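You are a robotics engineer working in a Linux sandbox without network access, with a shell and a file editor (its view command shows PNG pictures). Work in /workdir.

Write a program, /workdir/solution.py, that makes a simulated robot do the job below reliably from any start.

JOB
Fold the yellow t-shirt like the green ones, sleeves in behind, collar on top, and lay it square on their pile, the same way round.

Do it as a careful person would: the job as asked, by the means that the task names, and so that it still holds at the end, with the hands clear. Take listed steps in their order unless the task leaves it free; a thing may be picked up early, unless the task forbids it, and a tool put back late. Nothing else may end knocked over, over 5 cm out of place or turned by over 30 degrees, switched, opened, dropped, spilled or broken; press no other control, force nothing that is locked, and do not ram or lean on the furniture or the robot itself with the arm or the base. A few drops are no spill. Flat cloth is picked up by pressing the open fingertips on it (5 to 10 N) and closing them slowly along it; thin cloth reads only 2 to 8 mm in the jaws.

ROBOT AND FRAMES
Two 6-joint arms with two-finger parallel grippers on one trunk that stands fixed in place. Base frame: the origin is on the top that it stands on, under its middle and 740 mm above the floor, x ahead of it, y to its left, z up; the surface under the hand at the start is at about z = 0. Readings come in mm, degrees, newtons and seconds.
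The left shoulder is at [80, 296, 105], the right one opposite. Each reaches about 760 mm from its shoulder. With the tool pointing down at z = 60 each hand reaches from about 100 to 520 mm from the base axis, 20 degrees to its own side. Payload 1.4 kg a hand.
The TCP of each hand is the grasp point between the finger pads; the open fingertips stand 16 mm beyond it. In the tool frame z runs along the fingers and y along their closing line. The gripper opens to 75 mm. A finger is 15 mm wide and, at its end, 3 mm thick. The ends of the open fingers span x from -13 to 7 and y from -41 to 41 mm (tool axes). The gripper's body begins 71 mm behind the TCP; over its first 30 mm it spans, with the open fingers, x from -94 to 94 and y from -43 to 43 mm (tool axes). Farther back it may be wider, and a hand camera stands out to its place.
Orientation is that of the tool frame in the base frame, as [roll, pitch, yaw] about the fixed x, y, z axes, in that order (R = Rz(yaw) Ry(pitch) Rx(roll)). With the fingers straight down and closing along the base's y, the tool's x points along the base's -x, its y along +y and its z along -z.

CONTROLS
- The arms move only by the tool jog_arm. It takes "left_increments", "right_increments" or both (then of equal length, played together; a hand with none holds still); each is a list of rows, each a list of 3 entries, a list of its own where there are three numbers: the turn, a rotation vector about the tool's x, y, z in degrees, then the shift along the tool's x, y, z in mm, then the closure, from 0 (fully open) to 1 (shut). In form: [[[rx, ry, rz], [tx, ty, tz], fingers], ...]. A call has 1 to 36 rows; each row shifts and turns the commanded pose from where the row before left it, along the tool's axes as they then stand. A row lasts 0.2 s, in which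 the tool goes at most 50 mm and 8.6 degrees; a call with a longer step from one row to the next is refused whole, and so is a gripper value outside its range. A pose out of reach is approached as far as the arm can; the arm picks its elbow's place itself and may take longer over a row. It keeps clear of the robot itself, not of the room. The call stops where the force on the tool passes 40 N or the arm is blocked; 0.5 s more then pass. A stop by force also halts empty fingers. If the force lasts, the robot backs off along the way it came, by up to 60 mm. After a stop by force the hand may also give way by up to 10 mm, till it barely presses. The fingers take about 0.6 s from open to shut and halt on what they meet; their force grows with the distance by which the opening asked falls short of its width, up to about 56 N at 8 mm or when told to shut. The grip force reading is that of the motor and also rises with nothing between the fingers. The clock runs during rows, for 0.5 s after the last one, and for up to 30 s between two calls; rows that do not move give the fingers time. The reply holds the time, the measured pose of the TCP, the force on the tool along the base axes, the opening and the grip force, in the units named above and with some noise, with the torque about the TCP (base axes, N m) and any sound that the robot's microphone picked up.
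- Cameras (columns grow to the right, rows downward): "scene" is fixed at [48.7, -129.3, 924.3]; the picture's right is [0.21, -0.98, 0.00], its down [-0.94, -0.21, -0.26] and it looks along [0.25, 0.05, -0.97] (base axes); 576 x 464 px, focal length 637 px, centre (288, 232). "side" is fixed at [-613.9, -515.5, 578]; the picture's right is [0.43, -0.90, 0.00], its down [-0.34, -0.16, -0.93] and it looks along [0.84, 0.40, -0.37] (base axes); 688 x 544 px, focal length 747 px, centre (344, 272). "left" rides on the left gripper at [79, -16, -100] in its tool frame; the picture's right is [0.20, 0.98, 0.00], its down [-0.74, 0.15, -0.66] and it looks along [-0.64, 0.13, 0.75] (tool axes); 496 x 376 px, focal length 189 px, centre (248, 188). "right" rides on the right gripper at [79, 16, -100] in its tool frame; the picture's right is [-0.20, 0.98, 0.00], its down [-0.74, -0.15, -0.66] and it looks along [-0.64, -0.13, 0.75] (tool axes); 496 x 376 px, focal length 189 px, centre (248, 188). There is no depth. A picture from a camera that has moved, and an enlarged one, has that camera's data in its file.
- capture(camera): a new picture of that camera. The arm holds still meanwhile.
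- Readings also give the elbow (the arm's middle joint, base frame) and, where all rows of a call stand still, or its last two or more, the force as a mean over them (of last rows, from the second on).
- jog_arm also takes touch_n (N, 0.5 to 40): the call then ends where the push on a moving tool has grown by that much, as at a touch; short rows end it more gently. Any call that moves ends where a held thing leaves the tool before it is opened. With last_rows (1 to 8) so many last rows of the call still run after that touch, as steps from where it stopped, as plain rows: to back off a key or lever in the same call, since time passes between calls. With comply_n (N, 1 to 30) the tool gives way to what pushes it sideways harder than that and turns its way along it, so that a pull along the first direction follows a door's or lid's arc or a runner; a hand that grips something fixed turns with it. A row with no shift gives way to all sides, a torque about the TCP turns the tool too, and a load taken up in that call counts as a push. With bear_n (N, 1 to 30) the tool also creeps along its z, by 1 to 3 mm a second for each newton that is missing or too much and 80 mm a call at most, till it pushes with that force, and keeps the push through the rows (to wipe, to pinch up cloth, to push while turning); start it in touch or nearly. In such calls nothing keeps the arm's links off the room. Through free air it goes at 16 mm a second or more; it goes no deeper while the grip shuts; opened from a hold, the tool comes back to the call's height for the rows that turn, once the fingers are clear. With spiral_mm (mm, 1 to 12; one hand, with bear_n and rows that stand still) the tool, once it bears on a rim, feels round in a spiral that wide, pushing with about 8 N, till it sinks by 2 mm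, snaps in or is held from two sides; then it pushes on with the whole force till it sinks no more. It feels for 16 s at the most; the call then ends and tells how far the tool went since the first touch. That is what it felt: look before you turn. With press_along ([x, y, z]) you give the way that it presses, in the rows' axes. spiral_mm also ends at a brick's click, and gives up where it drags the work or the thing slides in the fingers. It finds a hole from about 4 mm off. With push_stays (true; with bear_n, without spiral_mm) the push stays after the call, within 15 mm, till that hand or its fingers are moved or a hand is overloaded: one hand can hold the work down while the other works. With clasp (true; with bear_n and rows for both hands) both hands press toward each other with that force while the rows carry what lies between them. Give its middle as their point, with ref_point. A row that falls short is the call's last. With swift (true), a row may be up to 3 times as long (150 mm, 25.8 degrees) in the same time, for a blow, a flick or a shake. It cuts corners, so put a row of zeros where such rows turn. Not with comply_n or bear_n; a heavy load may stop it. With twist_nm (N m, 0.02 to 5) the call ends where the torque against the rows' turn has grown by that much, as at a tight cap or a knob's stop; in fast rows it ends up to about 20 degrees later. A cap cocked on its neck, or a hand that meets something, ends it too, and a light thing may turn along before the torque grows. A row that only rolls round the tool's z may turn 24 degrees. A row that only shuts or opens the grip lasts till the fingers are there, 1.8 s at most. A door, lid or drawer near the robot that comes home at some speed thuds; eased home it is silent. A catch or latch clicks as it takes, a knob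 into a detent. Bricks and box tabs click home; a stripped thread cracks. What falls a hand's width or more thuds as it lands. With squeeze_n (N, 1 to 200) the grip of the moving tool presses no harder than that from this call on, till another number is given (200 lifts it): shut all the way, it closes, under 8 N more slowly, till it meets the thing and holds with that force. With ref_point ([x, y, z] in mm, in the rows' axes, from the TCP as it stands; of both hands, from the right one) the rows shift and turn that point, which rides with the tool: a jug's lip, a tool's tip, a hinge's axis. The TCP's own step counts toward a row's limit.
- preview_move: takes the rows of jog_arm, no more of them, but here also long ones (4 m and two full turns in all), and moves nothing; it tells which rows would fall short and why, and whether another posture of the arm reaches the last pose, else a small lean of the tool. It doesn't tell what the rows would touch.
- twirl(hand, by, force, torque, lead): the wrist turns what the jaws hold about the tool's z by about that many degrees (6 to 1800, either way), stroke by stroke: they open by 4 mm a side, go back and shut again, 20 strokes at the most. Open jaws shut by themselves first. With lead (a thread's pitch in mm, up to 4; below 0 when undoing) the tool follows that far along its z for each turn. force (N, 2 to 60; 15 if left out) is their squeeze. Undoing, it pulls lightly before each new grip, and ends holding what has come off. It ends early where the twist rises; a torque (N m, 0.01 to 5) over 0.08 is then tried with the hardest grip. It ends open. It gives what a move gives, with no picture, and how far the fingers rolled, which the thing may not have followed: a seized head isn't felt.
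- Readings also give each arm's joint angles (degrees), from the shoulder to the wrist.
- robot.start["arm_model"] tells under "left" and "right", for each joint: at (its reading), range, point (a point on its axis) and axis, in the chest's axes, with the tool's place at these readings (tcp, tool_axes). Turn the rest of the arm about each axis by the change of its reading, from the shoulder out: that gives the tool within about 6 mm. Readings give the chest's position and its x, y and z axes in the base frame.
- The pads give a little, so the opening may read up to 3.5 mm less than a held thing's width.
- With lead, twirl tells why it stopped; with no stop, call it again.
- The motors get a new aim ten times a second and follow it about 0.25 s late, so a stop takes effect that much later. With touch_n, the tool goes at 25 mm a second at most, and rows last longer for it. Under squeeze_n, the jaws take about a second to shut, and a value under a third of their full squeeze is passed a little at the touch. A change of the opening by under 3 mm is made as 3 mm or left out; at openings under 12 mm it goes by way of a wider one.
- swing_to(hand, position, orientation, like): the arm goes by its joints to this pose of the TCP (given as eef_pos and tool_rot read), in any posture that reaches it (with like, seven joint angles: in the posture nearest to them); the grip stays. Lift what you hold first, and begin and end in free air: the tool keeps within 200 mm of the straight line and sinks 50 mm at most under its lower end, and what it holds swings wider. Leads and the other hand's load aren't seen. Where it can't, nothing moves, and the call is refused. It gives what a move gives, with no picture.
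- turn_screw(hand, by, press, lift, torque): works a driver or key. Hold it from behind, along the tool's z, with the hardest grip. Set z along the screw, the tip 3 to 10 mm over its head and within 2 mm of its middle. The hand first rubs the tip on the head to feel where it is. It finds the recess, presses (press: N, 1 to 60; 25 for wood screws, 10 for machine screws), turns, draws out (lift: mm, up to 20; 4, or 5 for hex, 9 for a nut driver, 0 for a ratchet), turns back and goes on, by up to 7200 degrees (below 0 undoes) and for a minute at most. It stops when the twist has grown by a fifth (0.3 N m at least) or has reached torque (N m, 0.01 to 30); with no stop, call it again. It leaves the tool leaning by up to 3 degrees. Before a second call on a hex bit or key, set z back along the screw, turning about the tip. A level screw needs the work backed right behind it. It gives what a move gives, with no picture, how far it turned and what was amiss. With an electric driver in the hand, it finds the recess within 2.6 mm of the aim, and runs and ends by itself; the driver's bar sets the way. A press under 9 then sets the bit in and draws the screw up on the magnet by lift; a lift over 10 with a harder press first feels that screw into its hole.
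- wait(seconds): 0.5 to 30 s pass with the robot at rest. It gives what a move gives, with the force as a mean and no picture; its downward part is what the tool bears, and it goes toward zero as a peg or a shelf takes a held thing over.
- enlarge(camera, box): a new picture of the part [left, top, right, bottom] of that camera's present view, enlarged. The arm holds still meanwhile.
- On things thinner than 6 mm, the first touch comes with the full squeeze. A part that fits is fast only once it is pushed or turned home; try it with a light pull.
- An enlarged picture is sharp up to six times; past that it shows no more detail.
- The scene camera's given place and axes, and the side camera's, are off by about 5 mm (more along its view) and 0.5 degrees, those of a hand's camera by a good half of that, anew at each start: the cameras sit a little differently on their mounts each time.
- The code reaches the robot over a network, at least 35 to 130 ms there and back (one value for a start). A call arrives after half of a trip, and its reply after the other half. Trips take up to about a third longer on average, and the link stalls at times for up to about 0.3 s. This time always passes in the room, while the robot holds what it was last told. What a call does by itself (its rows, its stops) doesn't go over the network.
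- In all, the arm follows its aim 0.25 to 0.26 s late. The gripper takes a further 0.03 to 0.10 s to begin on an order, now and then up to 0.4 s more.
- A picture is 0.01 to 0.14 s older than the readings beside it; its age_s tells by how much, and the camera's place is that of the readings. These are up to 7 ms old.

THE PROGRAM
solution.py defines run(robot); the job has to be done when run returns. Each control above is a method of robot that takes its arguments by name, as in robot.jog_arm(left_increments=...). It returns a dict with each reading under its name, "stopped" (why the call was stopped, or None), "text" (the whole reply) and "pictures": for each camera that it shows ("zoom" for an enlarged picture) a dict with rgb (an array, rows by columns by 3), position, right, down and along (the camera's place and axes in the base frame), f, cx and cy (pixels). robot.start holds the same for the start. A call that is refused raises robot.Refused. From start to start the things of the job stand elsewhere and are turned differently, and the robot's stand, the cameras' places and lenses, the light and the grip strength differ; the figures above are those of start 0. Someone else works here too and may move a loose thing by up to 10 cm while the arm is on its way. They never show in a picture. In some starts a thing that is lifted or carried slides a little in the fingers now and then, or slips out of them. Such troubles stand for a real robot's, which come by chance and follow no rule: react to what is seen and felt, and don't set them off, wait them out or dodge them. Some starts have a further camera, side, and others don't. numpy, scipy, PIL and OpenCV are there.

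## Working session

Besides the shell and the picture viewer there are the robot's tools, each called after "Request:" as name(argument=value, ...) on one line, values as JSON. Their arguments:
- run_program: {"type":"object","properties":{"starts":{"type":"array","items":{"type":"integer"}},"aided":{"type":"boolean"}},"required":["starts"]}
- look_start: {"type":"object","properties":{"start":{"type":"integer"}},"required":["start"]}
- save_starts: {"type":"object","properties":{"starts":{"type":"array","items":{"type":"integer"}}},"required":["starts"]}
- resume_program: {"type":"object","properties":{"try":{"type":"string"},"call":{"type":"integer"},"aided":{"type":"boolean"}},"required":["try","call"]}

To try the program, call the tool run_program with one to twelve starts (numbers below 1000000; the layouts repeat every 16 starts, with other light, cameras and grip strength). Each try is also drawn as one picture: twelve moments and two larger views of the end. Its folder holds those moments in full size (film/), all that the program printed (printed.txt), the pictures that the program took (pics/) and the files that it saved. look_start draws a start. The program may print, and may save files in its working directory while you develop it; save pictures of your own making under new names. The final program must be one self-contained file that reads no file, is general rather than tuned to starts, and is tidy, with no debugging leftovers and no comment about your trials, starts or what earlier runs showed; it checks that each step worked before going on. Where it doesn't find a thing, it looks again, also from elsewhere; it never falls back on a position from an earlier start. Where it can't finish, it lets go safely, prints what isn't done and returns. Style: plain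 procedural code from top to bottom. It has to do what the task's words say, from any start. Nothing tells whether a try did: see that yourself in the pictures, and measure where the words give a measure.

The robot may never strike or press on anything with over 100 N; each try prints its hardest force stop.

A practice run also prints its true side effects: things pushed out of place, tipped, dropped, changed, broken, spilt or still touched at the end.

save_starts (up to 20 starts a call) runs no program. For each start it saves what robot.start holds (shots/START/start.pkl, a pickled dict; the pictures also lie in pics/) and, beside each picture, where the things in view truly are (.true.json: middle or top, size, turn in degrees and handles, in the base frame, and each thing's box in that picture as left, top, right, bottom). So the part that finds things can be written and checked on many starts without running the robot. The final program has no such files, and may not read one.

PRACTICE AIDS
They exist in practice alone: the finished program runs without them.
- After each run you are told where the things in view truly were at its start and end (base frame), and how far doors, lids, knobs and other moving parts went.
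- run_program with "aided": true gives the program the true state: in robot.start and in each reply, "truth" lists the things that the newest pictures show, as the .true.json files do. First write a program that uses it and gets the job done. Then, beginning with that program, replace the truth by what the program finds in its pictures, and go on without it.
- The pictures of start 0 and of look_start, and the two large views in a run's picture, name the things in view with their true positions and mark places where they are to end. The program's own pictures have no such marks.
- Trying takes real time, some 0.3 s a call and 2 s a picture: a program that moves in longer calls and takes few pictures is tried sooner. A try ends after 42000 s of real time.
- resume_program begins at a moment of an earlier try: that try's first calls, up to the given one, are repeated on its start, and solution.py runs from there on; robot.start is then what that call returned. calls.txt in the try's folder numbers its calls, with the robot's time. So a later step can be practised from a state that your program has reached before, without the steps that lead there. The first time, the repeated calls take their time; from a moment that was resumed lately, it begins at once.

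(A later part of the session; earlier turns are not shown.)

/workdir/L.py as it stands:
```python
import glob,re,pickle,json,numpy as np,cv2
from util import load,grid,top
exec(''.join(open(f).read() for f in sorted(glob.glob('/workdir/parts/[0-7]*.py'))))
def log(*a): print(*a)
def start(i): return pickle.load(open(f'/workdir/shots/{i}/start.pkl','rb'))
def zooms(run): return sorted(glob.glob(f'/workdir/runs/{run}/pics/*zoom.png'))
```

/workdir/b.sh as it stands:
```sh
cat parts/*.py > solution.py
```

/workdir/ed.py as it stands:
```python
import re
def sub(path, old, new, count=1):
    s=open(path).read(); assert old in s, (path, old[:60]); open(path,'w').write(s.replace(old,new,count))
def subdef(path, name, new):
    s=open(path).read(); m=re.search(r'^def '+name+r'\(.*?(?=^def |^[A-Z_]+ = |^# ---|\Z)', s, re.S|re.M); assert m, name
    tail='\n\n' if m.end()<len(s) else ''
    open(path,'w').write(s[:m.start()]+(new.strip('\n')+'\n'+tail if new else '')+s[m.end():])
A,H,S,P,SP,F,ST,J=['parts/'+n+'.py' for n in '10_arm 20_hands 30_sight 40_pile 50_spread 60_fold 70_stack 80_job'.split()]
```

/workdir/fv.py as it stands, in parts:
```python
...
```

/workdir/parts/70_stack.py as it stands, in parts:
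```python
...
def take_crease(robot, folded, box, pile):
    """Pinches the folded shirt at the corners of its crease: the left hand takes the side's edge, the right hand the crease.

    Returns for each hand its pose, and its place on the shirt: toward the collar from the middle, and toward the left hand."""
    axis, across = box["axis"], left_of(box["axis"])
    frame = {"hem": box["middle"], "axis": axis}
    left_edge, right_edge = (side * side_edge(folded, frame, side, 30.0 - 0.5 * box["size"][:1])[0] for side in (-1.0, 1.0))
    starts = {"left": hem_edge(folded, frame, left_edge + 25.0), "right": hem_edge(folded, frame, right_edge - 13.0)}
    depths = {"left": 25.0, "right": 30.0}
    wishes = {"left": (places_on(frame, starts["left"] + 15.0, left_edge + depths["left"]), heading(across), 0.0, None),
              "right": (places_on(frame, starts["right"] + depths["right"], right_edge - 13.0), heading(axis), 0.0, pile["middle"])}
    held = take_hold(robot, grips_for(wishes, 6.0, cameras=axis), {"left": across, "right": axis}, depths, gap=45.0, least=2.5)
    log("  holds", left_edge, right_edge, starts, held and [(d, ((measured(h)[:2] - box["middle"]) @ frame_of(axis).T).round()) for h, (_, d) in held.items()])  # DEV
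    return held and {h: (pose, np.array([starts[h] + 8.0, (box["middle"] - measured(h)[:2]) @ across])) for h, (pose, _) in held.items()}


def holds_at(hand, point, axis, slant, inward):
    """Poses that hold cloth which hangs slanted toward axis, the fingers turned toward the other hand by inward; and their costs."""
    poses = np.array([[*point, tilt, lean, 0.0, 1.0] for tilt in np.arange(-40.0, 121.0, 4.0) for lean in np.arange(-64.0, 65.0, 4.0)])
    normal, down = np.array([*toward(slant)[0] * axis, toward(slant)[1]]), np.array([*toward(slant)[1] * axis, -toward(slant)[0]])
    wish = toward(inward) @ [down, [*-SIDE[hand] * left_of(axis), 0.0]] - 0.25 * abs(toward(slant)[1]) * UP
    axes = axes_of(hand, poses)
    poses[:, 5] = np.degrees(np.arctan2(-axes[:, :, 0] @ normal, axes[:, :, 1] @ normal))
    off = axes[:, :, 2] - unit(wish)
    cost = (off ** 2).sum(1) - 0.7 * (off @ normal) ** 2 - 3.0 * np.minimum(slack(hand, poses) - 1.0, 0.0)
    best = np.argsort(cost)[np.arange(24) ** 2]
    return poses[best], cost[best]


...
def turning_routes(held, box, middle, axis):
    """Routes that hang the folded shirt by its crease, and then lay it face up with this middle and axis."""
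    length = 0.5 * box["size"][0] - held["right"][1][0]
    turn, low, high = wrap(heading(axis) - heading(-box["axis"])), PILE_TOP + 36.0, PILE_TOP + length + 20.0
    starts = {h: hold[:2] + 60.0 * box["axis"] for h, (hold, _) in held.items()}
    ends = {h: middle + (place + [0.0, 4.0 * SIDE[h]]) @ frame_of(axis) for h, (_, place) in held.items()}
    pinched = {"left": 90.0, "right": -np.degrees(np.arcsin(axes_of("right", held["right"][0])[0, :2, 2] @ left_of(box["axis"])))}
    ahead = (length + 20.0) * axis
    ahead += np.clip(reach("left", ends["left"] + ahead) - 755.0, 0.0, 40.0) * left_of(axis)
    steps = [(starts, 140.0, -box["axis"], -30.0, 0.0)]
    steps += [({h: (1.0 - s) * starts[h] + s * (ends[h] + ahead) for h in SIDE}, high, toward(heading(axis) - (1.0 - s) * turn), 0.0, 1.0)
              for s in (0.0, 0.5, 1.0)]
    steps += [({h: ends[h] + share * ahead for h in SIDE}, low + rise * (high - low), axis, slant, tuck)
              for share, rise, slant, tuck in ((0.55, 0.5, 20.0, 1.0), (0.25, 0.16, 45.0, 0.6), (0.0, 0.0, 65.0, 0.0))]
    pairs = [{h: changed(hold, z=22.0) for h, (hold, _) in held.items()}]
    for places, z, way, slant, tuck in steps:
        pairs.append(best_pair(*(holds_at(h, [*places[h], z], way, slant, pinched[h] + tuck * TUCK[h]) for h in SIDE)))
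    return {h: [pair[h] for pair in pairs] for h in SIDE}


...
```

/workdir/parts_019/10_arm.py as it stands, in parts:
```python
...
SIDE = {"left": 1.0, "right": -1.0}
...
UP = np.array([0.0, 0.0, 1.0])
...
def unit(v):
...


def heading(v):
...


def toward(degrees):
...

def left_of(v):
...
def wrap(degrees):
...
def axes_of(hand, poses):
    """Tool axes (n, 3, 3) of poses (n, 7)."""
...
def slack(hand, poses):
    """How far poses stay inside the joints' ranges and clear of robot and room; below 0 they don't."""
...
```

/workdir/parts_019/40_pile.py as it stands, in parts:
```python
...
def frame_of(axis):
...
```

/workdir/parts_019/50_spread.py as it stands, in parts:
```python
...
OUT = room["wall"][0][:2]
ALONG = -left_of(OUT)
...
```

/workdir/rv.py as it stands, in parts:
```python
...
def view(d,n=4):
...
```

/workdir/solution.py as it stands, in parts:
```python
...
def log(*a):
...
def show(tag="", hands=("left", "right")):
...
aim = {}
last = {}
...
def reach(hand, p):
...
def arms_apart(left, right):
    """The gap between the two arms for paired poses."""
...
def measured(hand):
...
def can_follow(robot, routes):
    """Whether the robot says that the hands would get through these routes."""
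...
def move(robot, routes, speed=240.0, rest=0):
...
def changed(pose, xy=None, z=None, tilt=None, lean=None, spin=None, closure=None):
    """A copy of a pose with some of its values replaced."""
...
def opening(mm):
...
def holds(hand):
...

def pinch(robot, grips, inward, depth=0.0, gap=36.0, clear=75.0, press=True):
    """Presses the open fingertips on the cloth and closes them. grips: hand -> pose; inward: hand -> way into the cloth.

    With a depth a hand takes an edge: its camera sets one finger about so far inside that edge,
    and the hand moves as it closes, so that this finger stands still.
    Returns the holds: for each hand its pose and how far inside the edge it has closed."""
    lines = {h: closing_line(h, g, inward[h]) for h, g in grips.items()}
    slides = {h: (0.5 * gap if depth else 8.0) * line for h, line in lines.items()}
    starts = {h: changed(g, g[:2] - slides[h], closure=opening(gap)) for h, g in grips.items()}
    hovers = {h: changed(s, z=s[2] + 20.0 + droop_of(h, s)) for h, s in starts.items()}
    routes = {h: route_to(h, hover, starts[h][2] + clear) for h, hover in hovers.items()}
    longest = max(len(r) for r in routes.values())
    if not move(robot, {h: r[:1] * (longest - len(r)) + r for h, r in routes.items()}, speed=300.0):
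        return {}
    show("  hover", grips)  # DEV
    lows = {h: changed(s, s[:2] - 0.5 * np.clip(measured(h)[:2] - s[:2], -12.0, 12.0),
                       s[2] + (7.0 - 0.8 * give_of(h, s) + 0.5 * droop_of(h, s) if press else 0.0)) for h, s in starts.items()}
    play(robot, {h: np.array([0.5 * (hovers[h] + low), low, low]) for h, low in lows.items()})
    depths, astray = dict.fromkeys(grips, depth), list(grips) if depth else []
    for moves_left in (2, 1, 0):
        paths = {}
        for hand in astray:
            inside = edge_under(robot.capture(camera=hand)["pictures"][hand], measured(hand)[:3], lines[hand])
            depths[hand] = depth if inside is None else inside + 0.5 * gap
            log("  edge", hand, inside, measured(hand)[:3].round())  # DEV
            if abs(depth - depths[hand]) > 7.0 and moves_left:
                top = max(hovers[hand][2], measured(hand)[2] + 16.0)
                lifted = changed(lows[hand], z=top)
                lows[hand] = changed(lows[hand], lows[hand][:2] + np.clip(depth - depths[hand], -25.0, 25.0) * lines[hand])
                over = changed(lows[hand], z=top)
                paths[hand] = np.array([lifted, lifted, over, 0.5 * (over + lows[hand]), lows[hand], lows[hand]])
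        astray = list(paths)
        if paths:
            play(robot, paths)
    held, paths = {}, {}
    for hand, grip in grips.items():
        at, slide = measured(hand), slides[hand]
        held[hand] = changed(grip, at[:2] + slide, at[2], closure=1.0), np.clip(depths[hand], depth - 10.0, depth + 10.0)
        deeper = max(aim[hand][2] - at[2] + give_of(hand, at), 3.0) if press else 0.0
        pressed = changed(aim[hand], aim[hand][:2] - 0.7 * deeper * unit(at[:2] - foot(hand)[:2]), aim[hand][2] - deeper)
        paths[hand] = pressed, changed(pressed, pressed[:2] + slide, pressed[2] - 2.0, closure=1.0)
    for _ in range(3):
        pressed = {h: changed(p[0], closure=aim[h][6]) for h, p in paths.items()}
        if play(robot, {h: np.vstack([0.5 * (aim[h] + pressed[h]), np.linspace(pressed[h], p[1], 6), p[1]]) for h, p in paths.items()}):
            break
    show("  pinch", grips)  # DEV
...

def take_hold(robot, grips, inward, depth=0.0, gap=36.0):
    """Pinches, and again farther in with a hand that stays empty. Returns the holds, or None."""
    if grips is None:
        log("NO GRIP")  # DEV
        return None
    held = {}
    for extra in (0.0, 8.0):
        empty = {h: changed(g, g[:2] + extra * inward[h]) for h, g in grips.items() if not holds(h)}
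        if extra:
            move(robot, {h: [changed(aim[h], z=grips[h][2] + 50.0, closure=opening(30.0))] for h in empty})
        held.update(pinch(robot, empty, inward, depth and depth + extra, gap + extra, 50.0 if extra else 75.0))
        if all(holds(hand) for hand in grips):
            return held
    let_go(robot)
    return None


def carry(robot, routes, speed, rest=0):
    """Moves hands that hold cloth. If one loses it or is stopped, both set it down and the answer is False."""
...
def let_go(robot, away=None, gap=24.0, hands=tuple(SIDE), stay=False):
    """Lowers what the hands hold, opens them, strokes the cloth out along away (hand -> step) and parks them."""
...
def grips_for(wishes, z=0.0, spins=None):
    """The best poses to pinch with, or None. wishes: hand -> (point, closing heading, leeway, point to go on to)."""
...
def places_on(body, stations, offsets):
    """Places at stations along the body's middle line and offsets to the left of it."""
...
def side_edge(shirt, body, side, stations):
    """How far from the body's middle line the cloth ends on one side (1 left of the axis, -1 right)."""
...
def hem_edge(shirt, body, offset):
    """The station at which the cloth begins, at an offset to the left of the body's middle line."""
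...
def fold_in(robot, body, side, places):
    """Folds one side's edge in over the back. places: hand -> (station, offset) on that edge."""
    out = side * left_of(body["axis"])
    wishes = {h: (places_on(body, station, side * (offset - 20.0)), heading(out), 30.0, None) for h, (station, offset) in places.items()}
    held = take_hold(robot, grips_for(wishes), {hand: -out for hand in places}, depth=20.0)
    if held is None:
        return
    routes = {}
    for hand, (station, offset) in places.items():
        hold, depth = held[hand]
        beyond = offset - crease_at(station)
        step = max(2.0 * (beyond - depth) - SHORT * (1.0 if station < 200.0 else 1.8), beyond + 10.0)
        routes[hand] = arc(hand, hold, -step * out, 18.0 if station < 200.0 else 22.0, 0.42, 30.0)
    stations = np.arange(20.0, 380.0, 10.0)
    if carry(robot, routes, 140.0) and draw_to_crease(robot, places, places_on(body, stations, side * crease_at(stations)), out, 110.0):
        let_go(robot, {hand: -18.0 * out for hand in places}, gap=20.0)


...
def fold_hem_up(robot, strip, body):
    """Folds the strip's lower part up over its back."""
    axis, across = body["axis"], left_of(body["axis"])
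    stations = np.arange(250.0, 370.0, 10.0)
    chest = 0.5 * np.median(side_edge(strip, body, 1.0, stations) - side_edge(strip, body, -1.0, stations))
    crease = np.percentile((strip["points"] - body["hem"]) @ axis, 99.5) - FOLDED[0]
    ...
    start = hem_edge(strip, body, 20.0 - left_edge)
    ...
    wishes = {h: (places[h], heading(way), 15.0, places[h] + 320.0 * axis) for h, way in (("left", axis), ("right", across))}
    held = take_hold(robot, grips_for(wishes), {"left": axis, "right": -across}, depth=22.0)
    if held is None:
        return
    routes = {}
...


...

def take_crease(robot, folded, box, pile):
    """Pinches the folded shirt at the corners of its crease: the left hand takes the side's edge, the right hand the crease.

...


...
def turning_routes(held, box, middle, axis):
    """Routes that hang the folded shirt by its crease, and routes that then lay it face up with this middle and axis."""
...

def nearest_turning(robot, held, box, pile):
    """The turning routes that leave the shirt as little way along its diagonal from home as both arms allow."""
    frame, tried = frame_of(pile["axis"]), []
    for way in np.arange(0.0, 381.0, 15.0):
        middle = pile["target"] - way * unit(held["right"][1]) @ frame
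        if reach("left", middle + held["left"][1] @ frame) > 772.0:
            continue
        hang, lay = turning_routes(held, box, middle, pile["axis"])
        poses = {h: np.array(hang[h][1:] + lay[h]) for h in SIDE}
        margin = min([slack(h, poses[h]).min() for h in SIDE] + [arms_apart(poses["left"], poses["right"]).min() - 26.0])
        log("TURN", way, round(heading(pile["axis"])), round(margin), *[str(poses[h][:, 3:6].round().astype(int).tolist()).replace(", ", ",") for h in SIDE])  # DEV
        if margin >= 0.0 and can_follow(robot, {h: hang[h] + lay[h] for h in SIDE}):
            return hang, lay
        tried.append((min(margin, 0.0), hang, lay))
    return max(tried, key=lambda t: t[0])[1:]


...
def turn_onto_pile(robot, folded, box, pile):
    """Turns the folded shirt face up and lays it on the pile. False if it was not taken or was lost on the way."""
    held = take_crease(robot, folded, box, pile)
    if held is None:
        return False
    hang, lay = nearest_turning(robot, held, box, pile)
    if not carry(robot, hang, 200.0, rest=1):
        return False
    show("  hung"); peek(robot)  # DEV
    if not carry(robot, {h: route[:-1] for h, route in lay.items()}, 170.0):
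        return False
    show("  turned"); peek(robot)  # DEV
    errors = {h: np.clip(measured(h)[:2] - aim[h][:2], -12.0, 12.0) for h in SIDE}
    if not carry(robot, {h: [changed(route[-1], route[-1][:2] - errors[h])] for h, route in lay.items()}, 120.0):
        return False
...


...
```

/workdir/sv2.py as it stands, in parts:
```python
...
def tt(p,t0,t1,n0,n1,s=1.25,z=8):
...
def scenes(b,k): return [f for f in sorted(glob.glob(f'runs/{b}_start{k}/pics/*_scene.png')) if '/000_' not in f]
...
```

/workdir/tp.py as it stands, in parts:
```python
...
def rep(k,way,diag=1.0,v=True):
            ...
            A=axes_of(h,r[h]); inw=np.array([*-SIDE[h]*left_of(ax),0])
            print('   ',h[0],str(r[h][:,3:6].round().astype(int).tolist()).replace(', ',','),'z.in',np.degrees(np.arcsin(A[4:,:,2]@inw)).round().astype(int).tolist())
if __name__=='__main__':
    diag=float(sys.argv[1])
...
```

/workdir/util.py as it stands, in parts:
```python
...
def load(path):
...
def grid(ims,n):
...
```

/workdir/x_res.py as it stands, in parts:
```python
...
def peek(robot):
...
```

```bash
cd /workdir && python - <<'E'
from ed import *
subdef(ST,'holds_at','''def holds_at(hand, seam, point, axis, slant, tuck):
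    """Poses that hold cloth which hangs slanted toward axis and turn it toward the other hand by tuck; and their costs.

    seam is the line, in the tool's axes, along which the cloth leaves the fingers; it may bend about this line."""
    poses = np.array([[*point, tilt, lean, 0.0, 1.0] for tilt in np.arange(-40.0, 121.0, 4.0) for lean in np.arange(-56.0, 57.0, 4.0)])
    down, inward = np.array([*toward(slant)[1] * axis, -toward(slant)[0]]), np.array([*-SIDE[hand] * left_of(axis), 0.0])
    down, inward = frame_of(toward(tuck)) @ [down, inward]
    along, ahead = (down, inward) if hand == "left" else (inward, down)
    seen = along @ axes_of(hand, poses)
    poses[:, 5] = wrap(np.degrees(np.arctan2(seen[:, 1], seen[:, 0])) - heading(seam) - 45.0) + 45.0
    axes = axes_of(hand, poses)
    off = axes @ seam - along
    cost = (off ** 2).sum(1) + 2.0 * (off @ ahead) ** 2 - 0.3 * axes[:, :, 2] @ unit(ahead - 0.3 * UP)
    cost -= 3.0 * np.minimum(slack(hand, poses) - 1.0, 0.0)
    best = np.argsort(cost)[np.arange(24) ** 2]
    return poses[best], cost[best]
''')
sub(ST,'''    pinched = {"left": 90.0, "right": -np.degrees(np.arcsin(axes_of("right", held["right"][0])[0, :2, 2] @ left_of(box["axis"])))}
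''','''    seams = {h: way @ axes_of(h, held[h][0])[0, :2] for h, way in (("left", box["axis"]), ("right", -left_of(box["axis"])))}
''')
sub(ST,'holds_at(h, [*places[h], z], way, slant, pinched[h] + tuck * TUCK[h])','holds_at(h, seams[h], [*places[h], z], way, slant, tuck * TUCK[h])')
sub('tp.py',''''z.in',np.degrees(np.arcsin(A[4:,:,2]@inw)).round().astype(int).tolist())''',''''twist',np.degrees(np.arcsin((A[4:]@(-OUT@A[0,:2]))@inw) if h=='left' else np.arcsin((A[4:]@(-ALONG@A[0,:2]))[:,2])).round().astype(int).tolist())''')
E
python tp.py 1 0 1 5 6 7 10 11 13 15 2>&1 | sed 's/np.float64//g';python tp.py 0.5 1 6 7 10 11 13 2>&1 | sed 's/np.float64//g'
```

```text
0 way 0 reach 738 slack [(2.0), (2.0)] apart [37, 89, 112, 111, 112, 112, 95, 30] path [(2.0), (2.0)] 30.0 38
    l [[12,-13,-101],[72,16,-39],[88,20,-4],[88,0,-2],[92,-4,-4],[84,-8,20],[76,0,44],[84,16,61]] twist [17, 11, 7, 5]
    r [[-1,10,84],[4,8,83],[40,36,104],[44,48,92],[64,52,102],[40,56,74],[24,56,43],[20,48,33]] twist [28, 21, 7, -1]
1 way 120 reach 769 slack [(-7.0), (2.0)] apart [37, 89, 112, 108, 84, 40, 30, 29] path [(-7.0), (2.0)] 17.0 47
    l [[12,-13,-101],[72,16,-39],[88,20,-4],[88,28,-4],[88,36,-4],[84,28,17],[72,-12,30],[84,-4,45]] twist [13, 15, 24, 43]
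    r [[-1,10,84],[4,8,83],[40,36,104],[52,52,94],[52,56,85],[76,56,107],[4,-4,-12],[8,20,-3]] twist [22, 26, -13, -18]
5 way 0 reach 654 slack [(2.0), (2.0)] apart [37, 89, 112, 109, 112, 112, 112, 90] path [(3.0), (-2.0)] 39.0 40
    l [[12,-13,-101],[72,16,-39],[88,20,-4],[88,-8,-2],[88,-4,-8],[84,-28,22],[76,-16,48],[68,-4,67]] twist [14, 13, 7, 1]
    r [[-1,10,84],[4,8,83],[40,36,104],[40,44,95],[56,44,104],[32,52,78],[12,40,51],[40,36,63]] twist [30, 26, 13, 0]
6 way 90 reach 764 slack [(-6.0), (1.0)] apart [37, 89, 112, 104, 95, 48, 29, 32] path [(-6.0), (4.0)] 2.0 47
    l [[12,-13,-101],[72,16,-39],[88,20,-4],[88,28,-4],[88,36,-3],[84,40,15],[84,4,35],[84,4,48]] twist [13, 12, 33, 43]
    r [[-1,10,84],[4,8,83],[40,36,104],[52,56,93],[64,56,96],[84,56,116],[20,-4,-12],[20,8,1]] twist [24, 29, -29, -30]
7 way 60 reach 764 slack [(-4.0), (1.0)] apart [37, 89, 112, 109, 105, 42, 40, 31] path [(-4.0), (1.0)] 26.0 43
    l [[12,-13,-101],[72,16,-39],[88,20,-4],[88,20,-3],[88,28,-4],[84,32,15],[68,0,36],[84,0,51]] twist [13, 11, 20, 42]
    r [[-1,10,84],[4,8,83],[40,36,104],[48,52,91],[52,56,86],[80,56,110],[12,16,2],[8,36,5]] twist [23, 27, -21, -13]
10 way 45 reach 764 slack [(-3.0), (3.0)] apart [37, 89, 112, 109, 108, 79, 55, 61] path [(-3.0), (3.0)] 39.0 38
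    l [[12,-13,-101],[72,16,-39],[88,20,-4],[88,20,-3],[88,24,-3],[84,28,16],[72,12,37],[84,0,52]] twist [13, 12, 18, 42]
    r [[-1,10,84],[4,8,83],[40,36,104],[48,52,91],[64,56,97],[84,56,114],[32,56,39],[12,32,10]] twist [25, 28, -3, -15]
11 way 90 reach 760 slack [(0.0), (1.0)] apart [37, 89, 112, 110, 112, 88, 51, 65] path [(0.0), (2.0)] 39.0 39
    l [[12,-13,-101],[72,16,-39],[88,20,-4],[88,16,-3],[88,20,-4],[84,20,17],[76,16,39],[80,-4,52]] twist [13, 12, 15, 38]
    r [[-1,10,84],[4,8,83],[40,36,104],[48,52,92],[64,56,98],[84,56,114],[24,52,32],[16,48,18]] twist [26, 27, -3, -9]
13 way 150 reach 768 slack [(-2.0), (1.0)] apart [37, 89, 112, 111, 112, 96, 63, 77] path [(-2.0), (3.0)] 39.0 39
    l [[12,-13,-101],[72,16,-39],[88,20,-4],[88,12,-3],[88,8,-3],[84,12,18],[80,12,41],[84,-8,56]] twist [13, 11, 15, 39]
    r [[-1,10,84],[4,8,83],[40,36,104],[48,52,92],[68,56,102],[84,56,113],[28,56,39],[12,40,18]] twist [27, 27, 1, -8]
15 way 0 reach 759 slack [(2.0), (3.0)] apart [37, 89, 112, 111, 112, 99, 72, 73] path [(2.0), (3.0)] 39.0 38
    l [[12,-13,-101],[72,16,-39],[88,20,-4],[88,12,-3],[88,8,-3],[84,12,18],[76,12,41],[80,-4,55]] twist [13, 11, 12, 34]
    r [[-1,10,84],[4,8,83],[40,36,104],[48,52,92],[68,56,102],[84,56,113],[32,56,43],[16,48,22]] twist [27, 27, 1, -6]
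1 way 135 reach 764 slack [(-5.0), (1.0)] apart [37, 89, 112, 108, 98, 34, 32, 35] path [(-5.0), (2.0)] 9.0 47
    l [[12,-13,-101],[72,16,-39],[88,20,-4],[88,24,-3],[88,32,-4],[84,36,15],[68,-12,32],[84,0,49]] twist [13, 12, 22, 43]
    r [[-1,10,84],[4,8,83],[40,36,104],[48,52,91],[52,56,86],[80,56,111],[12,0,-7],[4,28,0]] twist [22, 27, -22, -13]
6 way 90 reach 769 slack [(-7.0), (3.0)] apart [37, 89, 112, 104, 92, 53, 26, 34] path [(-7.0), (4.0)] 25.0 39
    l [[12,-13,-101],[72,16,-39],[88,20,-4],[88,24,-3],[88,36,-4],[84,40,15],[72,0,33],[84,-4,44]] twist [13, 12, 24, 43]
    r [[-1,10,84],[4,8,83],[40,36,104],[52,56,93],[72,56,104],[84,56,115],[84,48,100],[48,56,42]] twist [26, 29, 14, -14]
7 way 60 reach 770 slack [(-6.0), (1.0)] apart [37, 89, 112, 109, 107, 57, 39, 47] path [(-6.0), (1.0)] 9.0 50
    l [[12,-13,-101],[72,16,-39],[88,20,-4],[88,20,-3],[88,28,-4],[84,28,16],[76,0,37],[84,-8,48]] twist [13, 12, 26, 43]
    r [[-1,10,84],[4,8,83],[40,36,104],[48,52,91],[56,56,90],[84,56,115],[12,-8,-8],[4,28,3]] twist [23, 28, -21, -12]
10 way 45 reach 769 slack [(-5.0), (2.0)] apart [37, 89, 112, 109, 108, 78, 49, 61] path [(-5.0), (2.0)] 39.0 40
    l [[12,-13,-101],[72,16,-39],[88,20,-4],[88,20,-3],[88,24,-3],[84,28,16],[80,20,39],[84,-4,51]] twist [13, 11, 19, 43]
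    r [[-1,10,84],[4,8,83],[40,36,104],[48,52,91],[64,56,97],[84,56,114],[40,56,47],[12,16,8]] twist [25, 28, -3, -19]
11 way 90 reach 772 slack [(-6.0), (2.0)] apart [37, 89, 112, 110, 112, 87, 75, 75] path [(-6.0), (2.0)] 39.0 38
    l [[12,-13,-101],[72,16,-39],[88,20,-4],[88,16,-3],[88,16,-3],[84,20,17],[76,8,40],[88,-4,56]] twist [13, 11, 19, 44]
    r [[-1,10,84],[4,8,83],[40,36,104],[48,52,91],[72,56,105],[84,56,114],[40,56,49],[20,44,21]] twist [27, 27, -1, -12]
13 way 195 reach 762 slack [(0.0), (2.0)] apart [37, 89, 112, 111, 112, 106, 90, 88] path [(0.0), (4.0)] 39.0 38
    l [[12,-13,-101],[72,16,-39],[88,20,-4],[88,8,-3],[88,4,-3],[84,4,19],[76,8,42],[84,0,59]] twist [13, 12, 12, 31]
    r [[-1,10,84],[4,8,83],[40,36,104],[48,52,93],[80,56,112],[84,56,113],[40,56,53],[36,56,41]] twist [29, 27, 2, -5]
```

```bash
cd /workdir && python - <<'E'
from ed import *
sub(ST,'''    poses = np.array([[*point, tilt, lean, 0.0, 1.0] for tilt in np.arange(-40.0, 121.0, 4.0) for lean in np.arange(-56.0, 57.0, 4.0)])
''','''    poses = np.array([[*point, tilt, lean, 0.0, 1.0] for tilt in np.arange(-20.0, 111.0, 4.0) for lean in np.arange(-56.0, 57.0, 4.0)])
''')
sub(ST,'''    axes = axes_of(hand, poses)
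    off = axes @ seam - along
''','''    poses = np.vstack([changed(np.zeros(7), spin=roll) + poses for roll in (0.0, 15.0, 30.0)])
    axes = axes_of(hand, poses)
    off = axes @ seam - along
''')
sub(ST,'''best = np.argsort(cost)[np.arange(24) ** 2]''','''best = np.argsort(cost)[np.arange(30) ** 2]''')
subdef(ST,'nearest_turning','''def nearest_turning(robot, held, box, pile):
    """The turning routes that leave the shirt as little way along its diagonal from home as both arms allow."""
    frame, tried = frame_of(pile["axis"]), []
    for way in np.arange(0.0, 381.0, 15.0):
        middle = pile["target"] - way * unit(held["right"][1]) @ frame
        if reach("left", middle + held["left"][1] @ frame) > 768.0 or len(tried) > 5:
            continue
        routes = turning_routes(held, box, middle, pile["axis"])
        poses = {h: np.array(route[1:]) for h, route in routes.items()}
        margin = min([slack(h, poses[h]).min() for h in SIDE] + [arms_apart(poses["left"], poses["right"]).min() - 26.0])
        log("TURN", way, round(heading(pile["axis"])), round(margin), *[str(poses[h][:, 3:6].round().astype(int).tolist()).replace(", ", ",") for h in SIDE])  # DEV
        if margin >= 0.0 and can_follow(robot, routes):
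            return routes
        tried.append((min(margin, 0.0), routes))
    return max(tried, key=lambda t: t[0])[1]
''')
sub(ST,'''    hang, lay = nearest_turning(robot, held, box, pile)
    if not carry(robot, hang, 200.0, rest=1):
        return False
    show("  hung"); peek(robot)  # DEV
    if not carry(robot, {h: route[:-1] for h, route in lay.items()}, 170.0):
''','''    routes = nearest_turning(robot, held, box, pile)
    if not carry(robot, {h: route[:5] for h, route in routes.items()}, 200.0, rest=1):
        return False
    show("  hung"); peek(robot)  # DEV
    if not carry(robot, {h: route[5:-1] for h, route in routes.items()}, 170.0):
''')
sub(ST,'''errors[h])] for h, route in lay.items()}''','''errors[h])] for h, route in routes.items()}''')
# per-hand depths
sub(H,'def pinch(robot, grips, inward, depth=0.0, gap=36.0, clear=75.0, press=True):','def pinch(robot, grips, inward, wanted=None, gap=36.0, clear=75.0, press=True):')
sub(H,'''    With a depth a hand takes an edge: its camera sets one finger about so far inside that edge,''','''    With wanted (hand -> depth) a hand takes an edge: its camera sets one finger about so far inside that edge,''')
sub(H,'(0.5 * gap if depth else 8.0)','(0.5 * gap if wanted else 8.0)')
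sub(H,'''    depths, astray = dict.fromkeys(grips, depth), list(grips) if depth else []
''','''    wanted, astray = wanted or dict.fromkeys(grips, 0.0), list(grips) if wanted else []
    depths = dict(wanted)
''')
sub(H,'depths[hand] = depth if inside is None','depths[hand] = wanted[hand] if inside is None')
sub(H,'if abs(depth - depths[hand]) > 7.0','if abs(wanted[hand] - depths[hand]) > 7.0')
sub(H,'np.clip(depth - depths[hand], -25.0, 25.0)','np.clip(wanted[hand] - depths[hand], -25.0, 25.0)')
sub(H,'np.clip(depths[hand], depth - 10.0, depth + 10.0)','wanted[hand] + np.clip(depths[hand] - wanted[hand], -10.0, 10.0)')
subdef(H,'take_hold','''def take_hold(robot, grips, inward, depths=None, gap=36.0, least=0.0):
    """Pinches, and again farther in with a hand that stays empty or holds less than least. Returns the holds, or None."""
    if grips is None:
        log("NO GRIP")  # DEV
        return None
    held = pinch(robot, grips, inward, depths, gap)
    again = {h: changed(g, g[:2] + 8.0 * inward[h]) for h, g in grips.items() if not holds(h) or last[h + "_finger_gap"] < least}
    if again:
        move(robot, {h: [changed(aim[h], closure=opening(30.0)), changed(aim[h], z=grips[h][2] + 50.0, closure=opening(30.0))] for h in again})
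        held.update(pinch(robot, again, inward, depths and {h: depths[h] + 8.0 for h in again}, gap + 8.0, 50.0))
    if all(holds(hand) for hand in grips):
        return held
    let_go(robot)
    return None
''')
sub(F,'{hand: -out for hand in places}, depth=20.0)','{hand: -out for hand in places}, dict.fromkeys(places, 20.0))')
sub(F,'{"left": axis, "right": -across}, depth=22.0)','{"left": axis, "right": -across}, dict.fromkeys(SIDE, 22.0))')
sub(ST,'depths = {"left": 25.0, "right": 30.0}','depths = {"left": 23.0, "right": 30.0}')
sub(ST,'gap=45.0, least=2.5','gap=44.0, least=2.2')
E
python tp.py 1 0 1 6 7 10 11 13 15 2>&1 | sed 's/np.float64//g' | grep way; sh b.sh;  python t.py 'REACH,ARMS,NO GRIP,UNFIN,TURN,BAD' 0 2>&1 | tail -30; cat parts/*.py x_res.py > solution.py
```

```text
0 way 0 reach 738 slack [(2.0), (2.0)] apart [37, 89, 112, 111, 112, 112, 95, 30] path [(2.0), (1.0)] 30.0 38
1 way 120 reach 769 slack [(1.0), (2.0)] apart [37, 89, 112, 108, 84, 45, 32, 30] path [(1.0), (2.0)] 30.0 48
6 way 90 reach 764 slack [(2.0), (1.0)] apart [37, 89, 112, 104, 95, 45, 66, 34] path [(2.0), (3.0)] 15.0 50
7 way 60 reach 764 slack [(1.0), (1.0)] apart [37, 89, 112, 109, 105, 38, 32, 30] path [(1.0), (1.0)] 29.0 51
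10 way 45 reach 764 slack [(1.0), (3.0)] apart [37, 89, 112, 109, 108, 64, 63, 67] path [(2.0), (3.0)] 39.0 40
11 way 90 reach 760 slack [(4.0), (3.0)] apart [37, 89, 112, 110, 112, 84, 52, 62] path [(4.0), (0.0)] 39.0 38
13 way 150 reach 768 slack [(3.0), (3.0)] apart [37, 89, 112, 111, 112, 102, 65, 77] path [(3.0), (3.0)] 39.0 38
15 way 0 reach 759 slack [(2.0), (2.0)] apart [37, 89, 112, 111, 112, 108, 69, 66] path [(2.0), (2.0)] 39.0 38
The t-shirt lies folded on the pile.
== 0 T 139.6 cpu 4.5
REACH right -10.1 [333. -54. -18.   4.  45.  87.   1.]
TURN 0.0 29 1 [[84,24,-32],[100,12,3],[100,0,0],[100,-8,-2],[100,-8,19],[84,-12,46],[76,0,64]] [[8,40,87],[72,52,124],[76,56,129],[84,56,117],[80,56,124],[84,56,127],[4,36,26]]
```

```bash
cd /workdir && python - <<'E'
from ed import *
sub(ST,'unit(ahead - 0.3 * UP)','unit(ahead - {"left": 0.3, "right": 2.0}[hand] * UP)')
subdef(ST,'take_crease','''def take_crease(robot, folded, box):
    """Pinches the folded shirt at the corners of its crease: the left hand takes the side's edge, the right hand the crease.

    Returns for each hand its pose, and its place on the shirt: toward the collar from the middle, and toward the left hand."""
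    axis, across = box["axis"], left_of(box["axis"])
    frame, held = {"hem": box["middle"], "axis": axis}, {}
    for hand, way, depth, station, inset in (("left", across, 23.0, 15.0, 23.0), ("right", axis, 30.0, 30.0, 13.0)):
        offset = SIDE[hand] * (inset - side_edge(folded, frame, -SIDE[hand], 30.0 - 0.5 * box["size"][:1])[0])
        start = hem_edge(folded, frame, offset)
        grips = grips_for({hand: (places_on(frame, start + station, offset), heading(way), 0.0, None)}, 6.0, cameras=axis + across)
        hold = take_hold(robot, grips, {hand: way}, {hand: depth}, gap=44.0, least=2.2)
        if hold is None:
            return None
        held[hand] = hold[hand][0], np.array([start + 8.0, (box["middle"] - measured(hand)[:2]) @ across])
        log("  holds", hand, round(start), round(offset), hold[hand][1], ((measured(hand)[:2] - box["middle"]) @ frame_of(axis).T).round())  # DEV
        if hand == "left" and not carry(robot, {hand: [changed(held[hand][0], z=24.0, tilt=50.0)]}, 200.0):
            return None
    return held
''')
sub(ST,'held = take_crease(robot, folded, box, pile)','held = take_crease(robot, folded, box)')
sub(ST,'''    pairs = [{h: changed(hold, z=22.0) for h, (hold, _) in held.items()}]''','''    pairs = [{"left": aim["left"], "right": changed(held["right"][0], z=24.0)}]''')
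E
sh b.sh;  python t.py 'REACH,ARMS,NO GRIP,UNFIN,TURN,BAD,holds' 0 1 2>&1 | tail -30; grep pinch /tmp/m0/log.txt | tail -2; cat parts/*.py x_res.py > solution.py
```

```text
The t-shirt lies folded on the pile.
== 0 T 152.4 cpu 4.4
  holds left -114 -61 31.0 [-100.  -62.]
  holds right -111 73 38.0 [-63.  73.]
TURN 0.0 29 1 [[84,24,-32],[100,12,2],[100,0,0],[100,-8,-2],[100,-8,19],[84,-12,46],[80,4,64]] [[4,0,-93],[32,28,-77],[36,36,-93],[48,44,-90],[68,56,-81],[72,56,-79],[80,56,-84]]
The t-shirt lies folded on the pile.
== 1 T 172.2 cpu 6.0
  holds left -114 -61 31.0 [-100.  -62.]
  holds right -111 72 38.0 [-64.  72.]
TURN 135.0 66 -19 [[84,24,-32],[100,16,3],[104,28,6],[104,36,8],[100,32,27],[68,0,35],[84,4,67]] [[0,0,-91],[32,24,-76],[48,40,-88],[68,56,-80],[84,56,-65],[72,56,-67],[80,56,-73]]
TURN 150.0 66 -22 [[84,24,-32],[100,16,3],[104,28,6],[104,36,8],[100,32,27],[64,8,35],[76,4,47]] [[0,0,-91],[32,24,-76],[40,36,-93],[68,56,-79],[80,56,-70],[76,56,-62],[76,52,-78]]
TURN 165.0 66 -18 [[84,24,-32],[100,16,3],[104,28,6],[104,36,8],[100,32,27],[72,16,37],[72,8,47]] [[0,0,-91],[32,24,-76],[40,36,-92],[68,56,-79],[80,56,-70],[72,56,-67],[76,52,-78]]
TURN 180.0 66 -8 [[84,24,-32],[100,16,3],[104,28,6],[104,32,7],[100,32,26],[60,12,35],[68,-16,34]] [[0,0,-91],[32,24,-76],[44,40,-89],[68,56,-79],[80,56,-70],[76,56,-62],[8,-56,204]]
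TURN 195.0 66 1 [[84,24,-32],[100,16,3],[104,28,6],[104,32,7],[100,32,26],[60,12,35],[92,-4,84]] [[0,0,-91],[32,24,-76],[36,36,-94],[64,52,-82],[76,56,-74],[88,52,-62],[16,-56,199]]
REACH right -61.8 [ 397. -418.   80.   80.  -41.  162.    1.]
ARMS -78.0 38 49 [[266, -362, 80, 88, -2, 77], [397, -418, 80, 80, -41, 162]]
ARMS 9.0 1 20 [[251, -303, 154, 92, -4, 84], [393, -426, 76, 16, -56, 199]]
REACH right -63.8 [ 395. -435.   77.   76.  -43.  163.    1.]
  pinch 123.0 r [333,-54,3,0,0,-92] e[0,0,21] gap 2
  pinch 128.6 r [328,-59,3,0,0,-92] e[0,0,21] gap 2
```

```bash
cd /workdir && sed -i 's/cameras=axis + across/cameras=axis - across/' parts/70_stack.py && grep -n "finger_gap" mock.py | cut -c1-200
```

```text
17:                s.r[h+'_finger_gap']=max(2,75*(1-c))
```

```bash
cd /workdir && sed -i "s/max(2,75\*(1-c))/max(3,75*(1-c))/" mock.py; sh b.sh;  python t.py 'REACH,ARMS,NO GRIP,UNFIN,TURN,BAD' 0 1 6 2>&1 | tail -30; cat parts/*.py x_res.py > solution.py
```

```text
The t-shirt lies folded on the pile.
== 0 T 138.8 cpu 4.4
TURN 0.0 29 1 [[84,24,-32],[100,12,3],[100,0,0],[100,-8,-2],[100,-8,19],[84,-12,46],[72,0,64]] [[4,0,87],[32,28,103],[36,40,88],[60,48,99],[40,56,74],[12,36,33],[12,20,31]]
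The t-shirt lies folded on the pile.
== 1 T 144.4 cpu 4.7
TURN 135.0 66 2 [[84,28,-32],[100,16,3],[104,28,6],[104,36,8],[96,28,25],[68,-16,32],[96,4,91]] [[4,0,89],[32,24,104],[40,40,87],[52,56,86],[36,56,76],[4,0,-9],[8,32,1]]
ARMS 22.0 4 9 [[277, -400, 91, 83, -5, 64], [416, -460, 91, 6, 17, -4]]
ARMS -2.0 1 21 [[255, -359, 153, 96, 4, 91], [405, -484, 76, 8, 32, 1]]
The t-shirt lies folded on the pile.
== 6 T 142.8 cpu 4.5
TURN 105.0 79 1 [[84,24,-32],[100,16,3],[104,28,6],[104,36,9],[100,36,27],[76,24,38],[84,8,67]] [[4,0,86],[32,28,103],[40,44,85],[68,56,100],[44,56,84],[84,56,114],[20,-12,-5]]
ARMS 16.0 5 17 [[403, -338, 95, 79, 18, 50], [551, -362, 95, 58, 29, 66]]
```

Request:
resume_program(try="019_start32", call=74, aided=true)

```text
start 32: the program crashed; ended at 165 s after 35 calls; force stops 0; side effects: none; picture: runs/024_start32/film.png
truly, at the start (base frame, mm): yellow stamped t-shirt middle [228.0, -173.0, 30.0], its own corners (two of the hem, then the upper outer ends) [[195.0, -189.0, 2.0], [161.0, -141.0, 2.0], [174.0, -181.0, 23.0], [252.0, -148.0, 2.0]], the middle of its top edge [207.0, -104.0, 2.0], 21% lying open; folded green t-shirt middle [449.0, -400.0, 31.0], turned -61.0 degrees; folded green t-shirt middle [455.0, -392.0, 10.0], turned -63.0 degrees
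truly, at the end (base frame, mm): yellow stamped t-shirt middle [436.0, -406.0, 57.0], its own corners (two of the hem, then the upper outer ends) [[494.0, -302.0, 50.0], [556.0, -447.0, 52.0], [442.0, -445.0, 59.0], [434.0, -293.0, 41.0]], the middle of its top edge [544.0, -356.0, 52.0], 29% lying open; folded green t-shirt middle [449.0, -400.0, 31.0], turned -61.0 degrees; folded green t-shirt middle [455.0, -392.0, 10.0], turned -63.0 degrees
Traceback (most recent call last):
  File "solution.py", line 1442, in run
    look_from(robot, changed(holding("right", pile["middle"] - 130 * left_of(pile["axis"]), 190, pile["axis"], 0, 60), closure=0.8))
                             ^^^^^^^
NameError: name 'holding' is not defined. Did you mean: 'heading'?
```

```bash
cd /workdir && grep -v truth runs/024_start32/log.txt | cut -c1-260 && python - <<E
from rv import *
view('runs/024_start32',3)
E
```

```text
   green [449.0, -400.0, 31.0] -61.0
PILE 129.9 [ 453.9 -408.6   29.6   -3.2    0.2   12.9] 2.7 True
  corner [10.  5.]
  hover 135.0 l [251,74,33,-2,-1,-90] e[-8,4,7] gap 44.0
  edge left 3.5 [260.  67.  12.]
  pinch 138.5 l [269,56,9,1,-1,-91] e[-6,1,15] gap 3.4
  holds left -110 -64 25.5 [-92. -68.]
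  hover 142.9 r [354,-48,35,-1,2,88] e[-10,-3,9] gap 44.6
  edge right 12.5 [365. -42.  11.]
  pinch 146.4 r [359,-48,8,4,1,88] e[10,14,19] gap 6.5
  holds right -105 70 34.5 [-92.  69.]
TURN 0.0 30 2 [[84,20,-31],[100,12,2],[100,0,0],[100,-8,-2],[100,-8,20],[84,-12,47],[72,0,64]] [[4,0,88],[32,28,104],[36,40,88],[56,44,96],[40,56,74],[16,44,36],[12,20,31]]
  preview []
  hung 152.8 l [531,-275,273,101,-7,-1] e[-2,1,6] gap 3.1 r [605,-394,264,54,43,95] e[-3,5,-2] gap 5.9
  turned 155.2 l [391,-353,120,86,-11,45] e[6,6,13] gap 3.1 r [467,-476,111,17,46,39] e[7,7,5] gap 5.9
  laid 156.8 l [328,-394,93,75,-1,62] e[-2,-1,17] gap 3.1 r [409,-506,71,10,23,32] e[4,13,-5] gap 5.9
  tow [2. 2.] [ 409. -510.   69.]
32 own [[124, 44, 70], [156, -58, 82], [162, -29, 206], [127, 91, 123]] neck [185, -2, 69] top 285 cor [[127, -78], [188, -72], [198, 89], [126, 98]]
32 own [[132, 42, 26], [104, -89, 39], [21, -37, 70], [96, 83, 46]] neck [141, -27, 17] top 122 cor [[-30, -85], [143, -87], [154, 80], [-32, 75]]
32 own [[88, 63, 50], [71, -92, 53], [-28, -35, 59], [39, 102, 44]] neck [106, -9, 53] top 92 cor [[-94, -83], [104, -81], [76, 111], [-108, 70]]
32 own [[87, 64, 50], [71, -93, 53], [-29, -36, 59], [39, 101, 42]] neck [104, -10, 53] top 90 cor [[-95, -86], [102, -82], [81, 108], [-115, 59]]
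```

View /workdir/v/a.png

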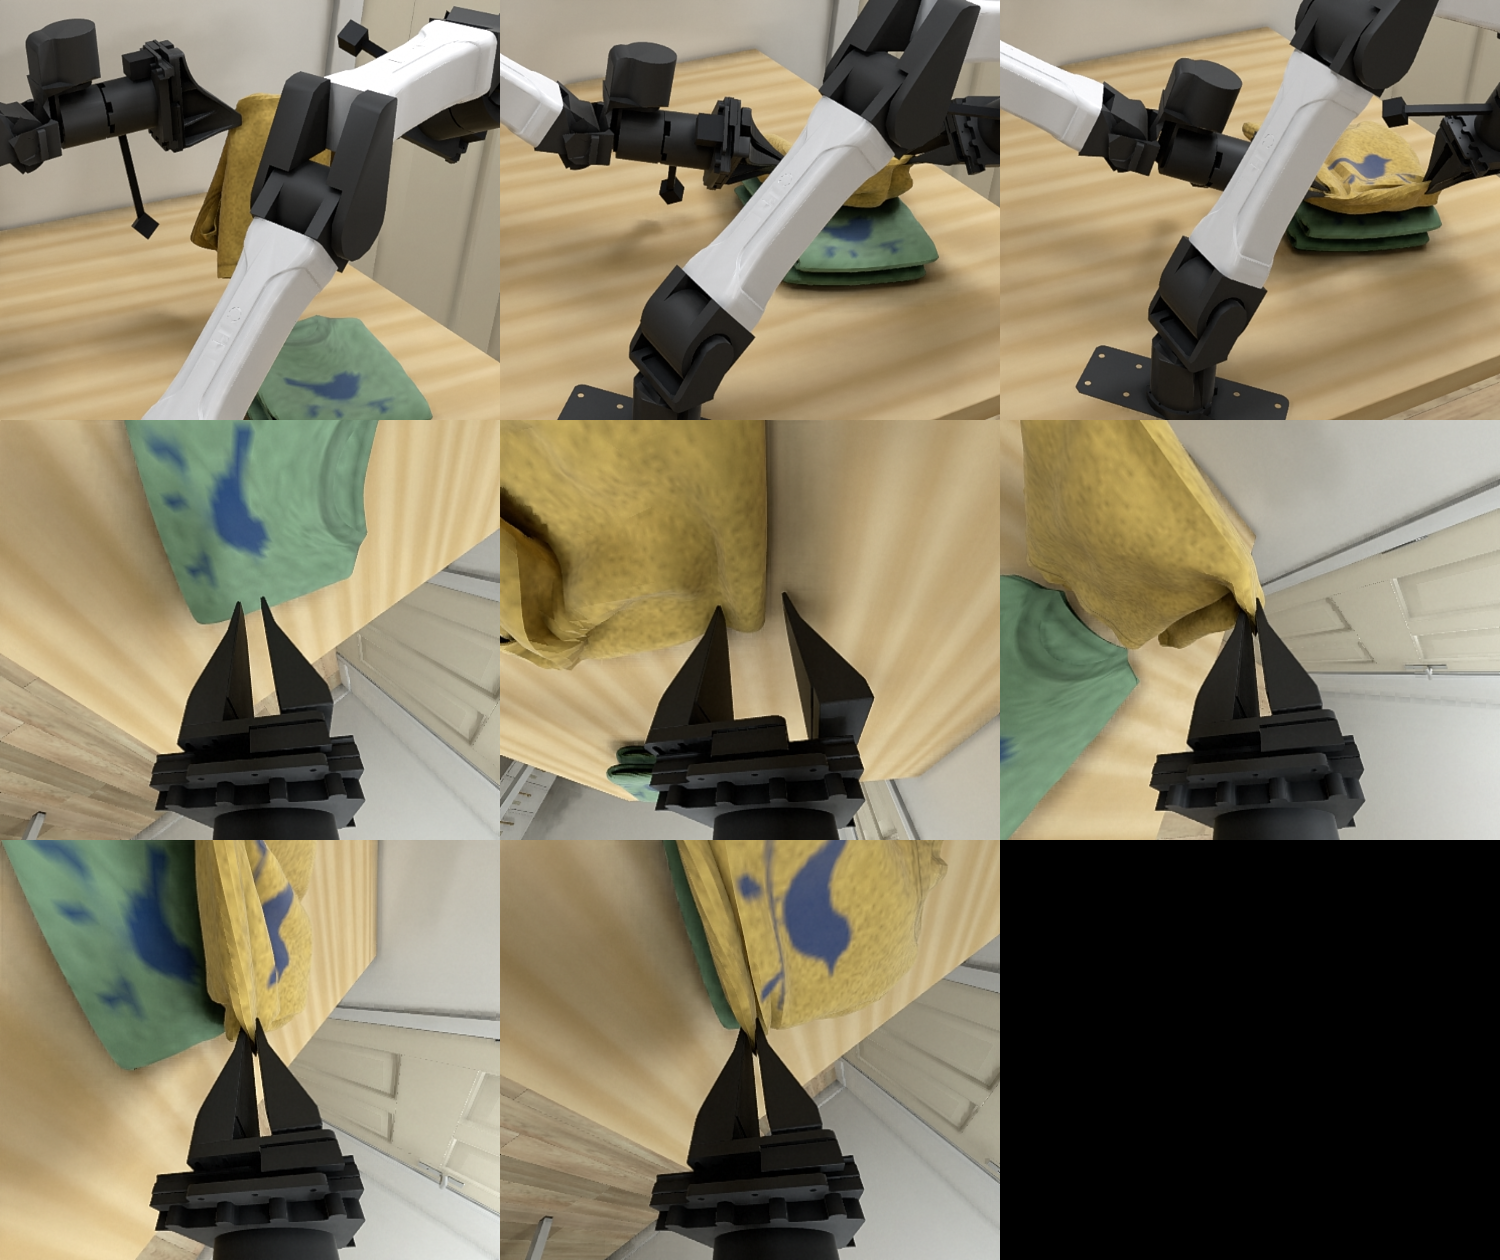

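```bash
cd /workdir && cat > packs.py <<'E'
from L import *
import sys,json
def tr(l): return json.loads(re.sub(r',0(\d)',r',0.0\1',l.split('truth')[1]))
def packs(b):
  for d in sorted(glob.glob(f'runs/{b}_start*')):
    Ls=open(d+'/log.txt').read().split('\n')
    for j,l in enumerate(Ls):
        if l.startswith('BOX') and not Ls[j+1].startswith('FINAL'):
            m=re.match(r'BOX \S+ \[([^\]]*)\] (\S+) \[([^\]]*)\]',l); mid=np.array(m[1].split(),float); F=frame_of(toward(float(m[2])))
            t=tr([x for x in Ls[:j] if 'truth' in x][-1]); loc=lambda p:[*((F@(np.array(p[:2])-mid))*[1,-1]).round().astype(int).tolist(),p[2]]
            print(d[-2:],m[3],'hem',[loc(p) for p in t[0][:2]],'sleeve',[loc(p) for p in t[0][2:]],'neck',loc(t[1]),'top',t[3])
if __name__=='__main__': packs(sys.argv[1])
E
python packs.py 019; python - <<E
from sv2 import *
import cv2
from util import *
ims=[]
for k in (32,33,34,39,42,43):
    fs=scenes('019',k); L=open(f'runs/019_start{k}/log.txt').read()
    print(k,len(fs))
E
cat sv2.py | head -40
```

```text
32 219. 171. hem [[68, -11, 20], [75, -10, 38]] sleeve [[-36, -32, 11], [16, 61, 12]] neck [105, -11, 2] top 59
33 225. 176. hem [[57, 8, 30], [30, -48, 41]] sleeve [[12, -8, 8], [13, 57, 10]] neck [110, -1, 3] top 61
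34 221. 174. hem [[53, -10, 33], [45, -37, 42]] sleeve [[6, -55, 14], [9, 60, 12]] neck [107, -8, 2] top 60
35 224. 173. hem [[53, -1, 25], [14, -43, 55]] sleeve [[-11, -85, 4], [39, 46, 9]] neck [108, -16, 2] top 70
38 231. 180. hem [[41, 1, 41], [82, -62, 19]] sleeve [[29, -52, 16], [-14, 83, 16]] neck [112, 5, 2] top 70
39 221. 179. hem [[64, 15, 20], [52, -16, 35]] sleeve [[4, 25, 21], [38, 65, 10]] neck [107, 0, 2] top 53
40 414. 169. hem [[-209, 2, 9], [-182, -38, 10]] sleeve [[104, -83, 9], [132, 66, 32]] neck [204, -3, 2] top 50
40 233. 173. hem [[49, -30, 39], [9, -40, 22]] sleeve [[10, -84, 6], [48, 61, 32]] neck [114, -9, 2] top 68
42 222. 173. hem [[70, 13, 9], [69, -4, 23]] sleeve [[2, -18, 27], [25, -56, 13]] neck [109, 1, 2] top 50
43 223. 173. hem [[78, 24, 21], [36, -31, 60]] sleeve [[6, -63, 20], [18, 43, 13]] neck [108, -13, 2] top 62
32 14
33 14
34 14
39 14
42 14
43 15
import sys,glob,re,json
from util import *
OUT=np.array([.70,.714]); AL=np.array([.714,-.70])
def tt(p,t0,t1,n0,n1,s=1.25,z=8):
    N,T=np.meshgrid(np.arange(n1,n0,-s),np.arange(t0,t1,s),indexing='ij')
    P=np.concatenate([N[...,None]*OUT+T[...,None]*AL,np.full(N.shape+(1,),z)],-1)
    uv=proj(p,P).astype(np.float32)
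    return cv2.remap(np.ascontiguousarray(p['rgb'][:,:,::-1]),uv[...,0]-.5,uv[...,1]-.5,cv2.INTER_CUBIC)
def scenes(b,k): return [f for f in sorted(glob.glob(f'runs/{b}_start{k}/pics/*_scene.png')) if '/000_' not in f]
def sheet(b,ks,idx=None,cols=8,box=(-40,480,-40,520),s=2.2,out='v/a.png'):
    rows=[]
    for k in ks:
        fs=scenes(b,k); sel=fs if idx is None else [fs[i] if -len(fs)<=i<len(fs) else None for i in idx]
        ims=[]
        for f in sel:
            if f is None: ims.append(np.zeros((10,10,3),np.uint8)); continue
            im=tt(load(f),*box,s); cv2.putText(im,f'{k} '+f.split('/')[-1][:3],(3,14),0,0.5,(0,0,255),1); ims.append(im)
        while idx is None and len(ims)%cols: ims.append(np.zeros((10,10,3),np.uint8))
        rows+=ims
    cv2.imwrite(out,grid(rows,cols))
```

```bash
cd /workdir && python - <<E
from sv2 import *
ims=[]
for k in (32,33,34,39,42,43):
    fs=scenes('019',k)
    n=len(fs)
    for i in (-5,-3,-1) if False else ():
        pass
    L=open(f'runs/019_start{k}/log.txt').read().split('\n')
    c=0; idx={}
    for l in L:
        if 'truth' in l: c+=1
        if l.startswith('HALF') : idx['strip']=c-1
        if l.startswith('BOX') and 'pack' not in idx: idx['pack']=c-1
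    for key in ('strip','pack'):
        ims.append(tt(load(fs[idx[key]]),73,353,-20,460,0.95))
cv2.imwrite('v/a.png',grid(ims,6))
E
```

```text
(no output)
```

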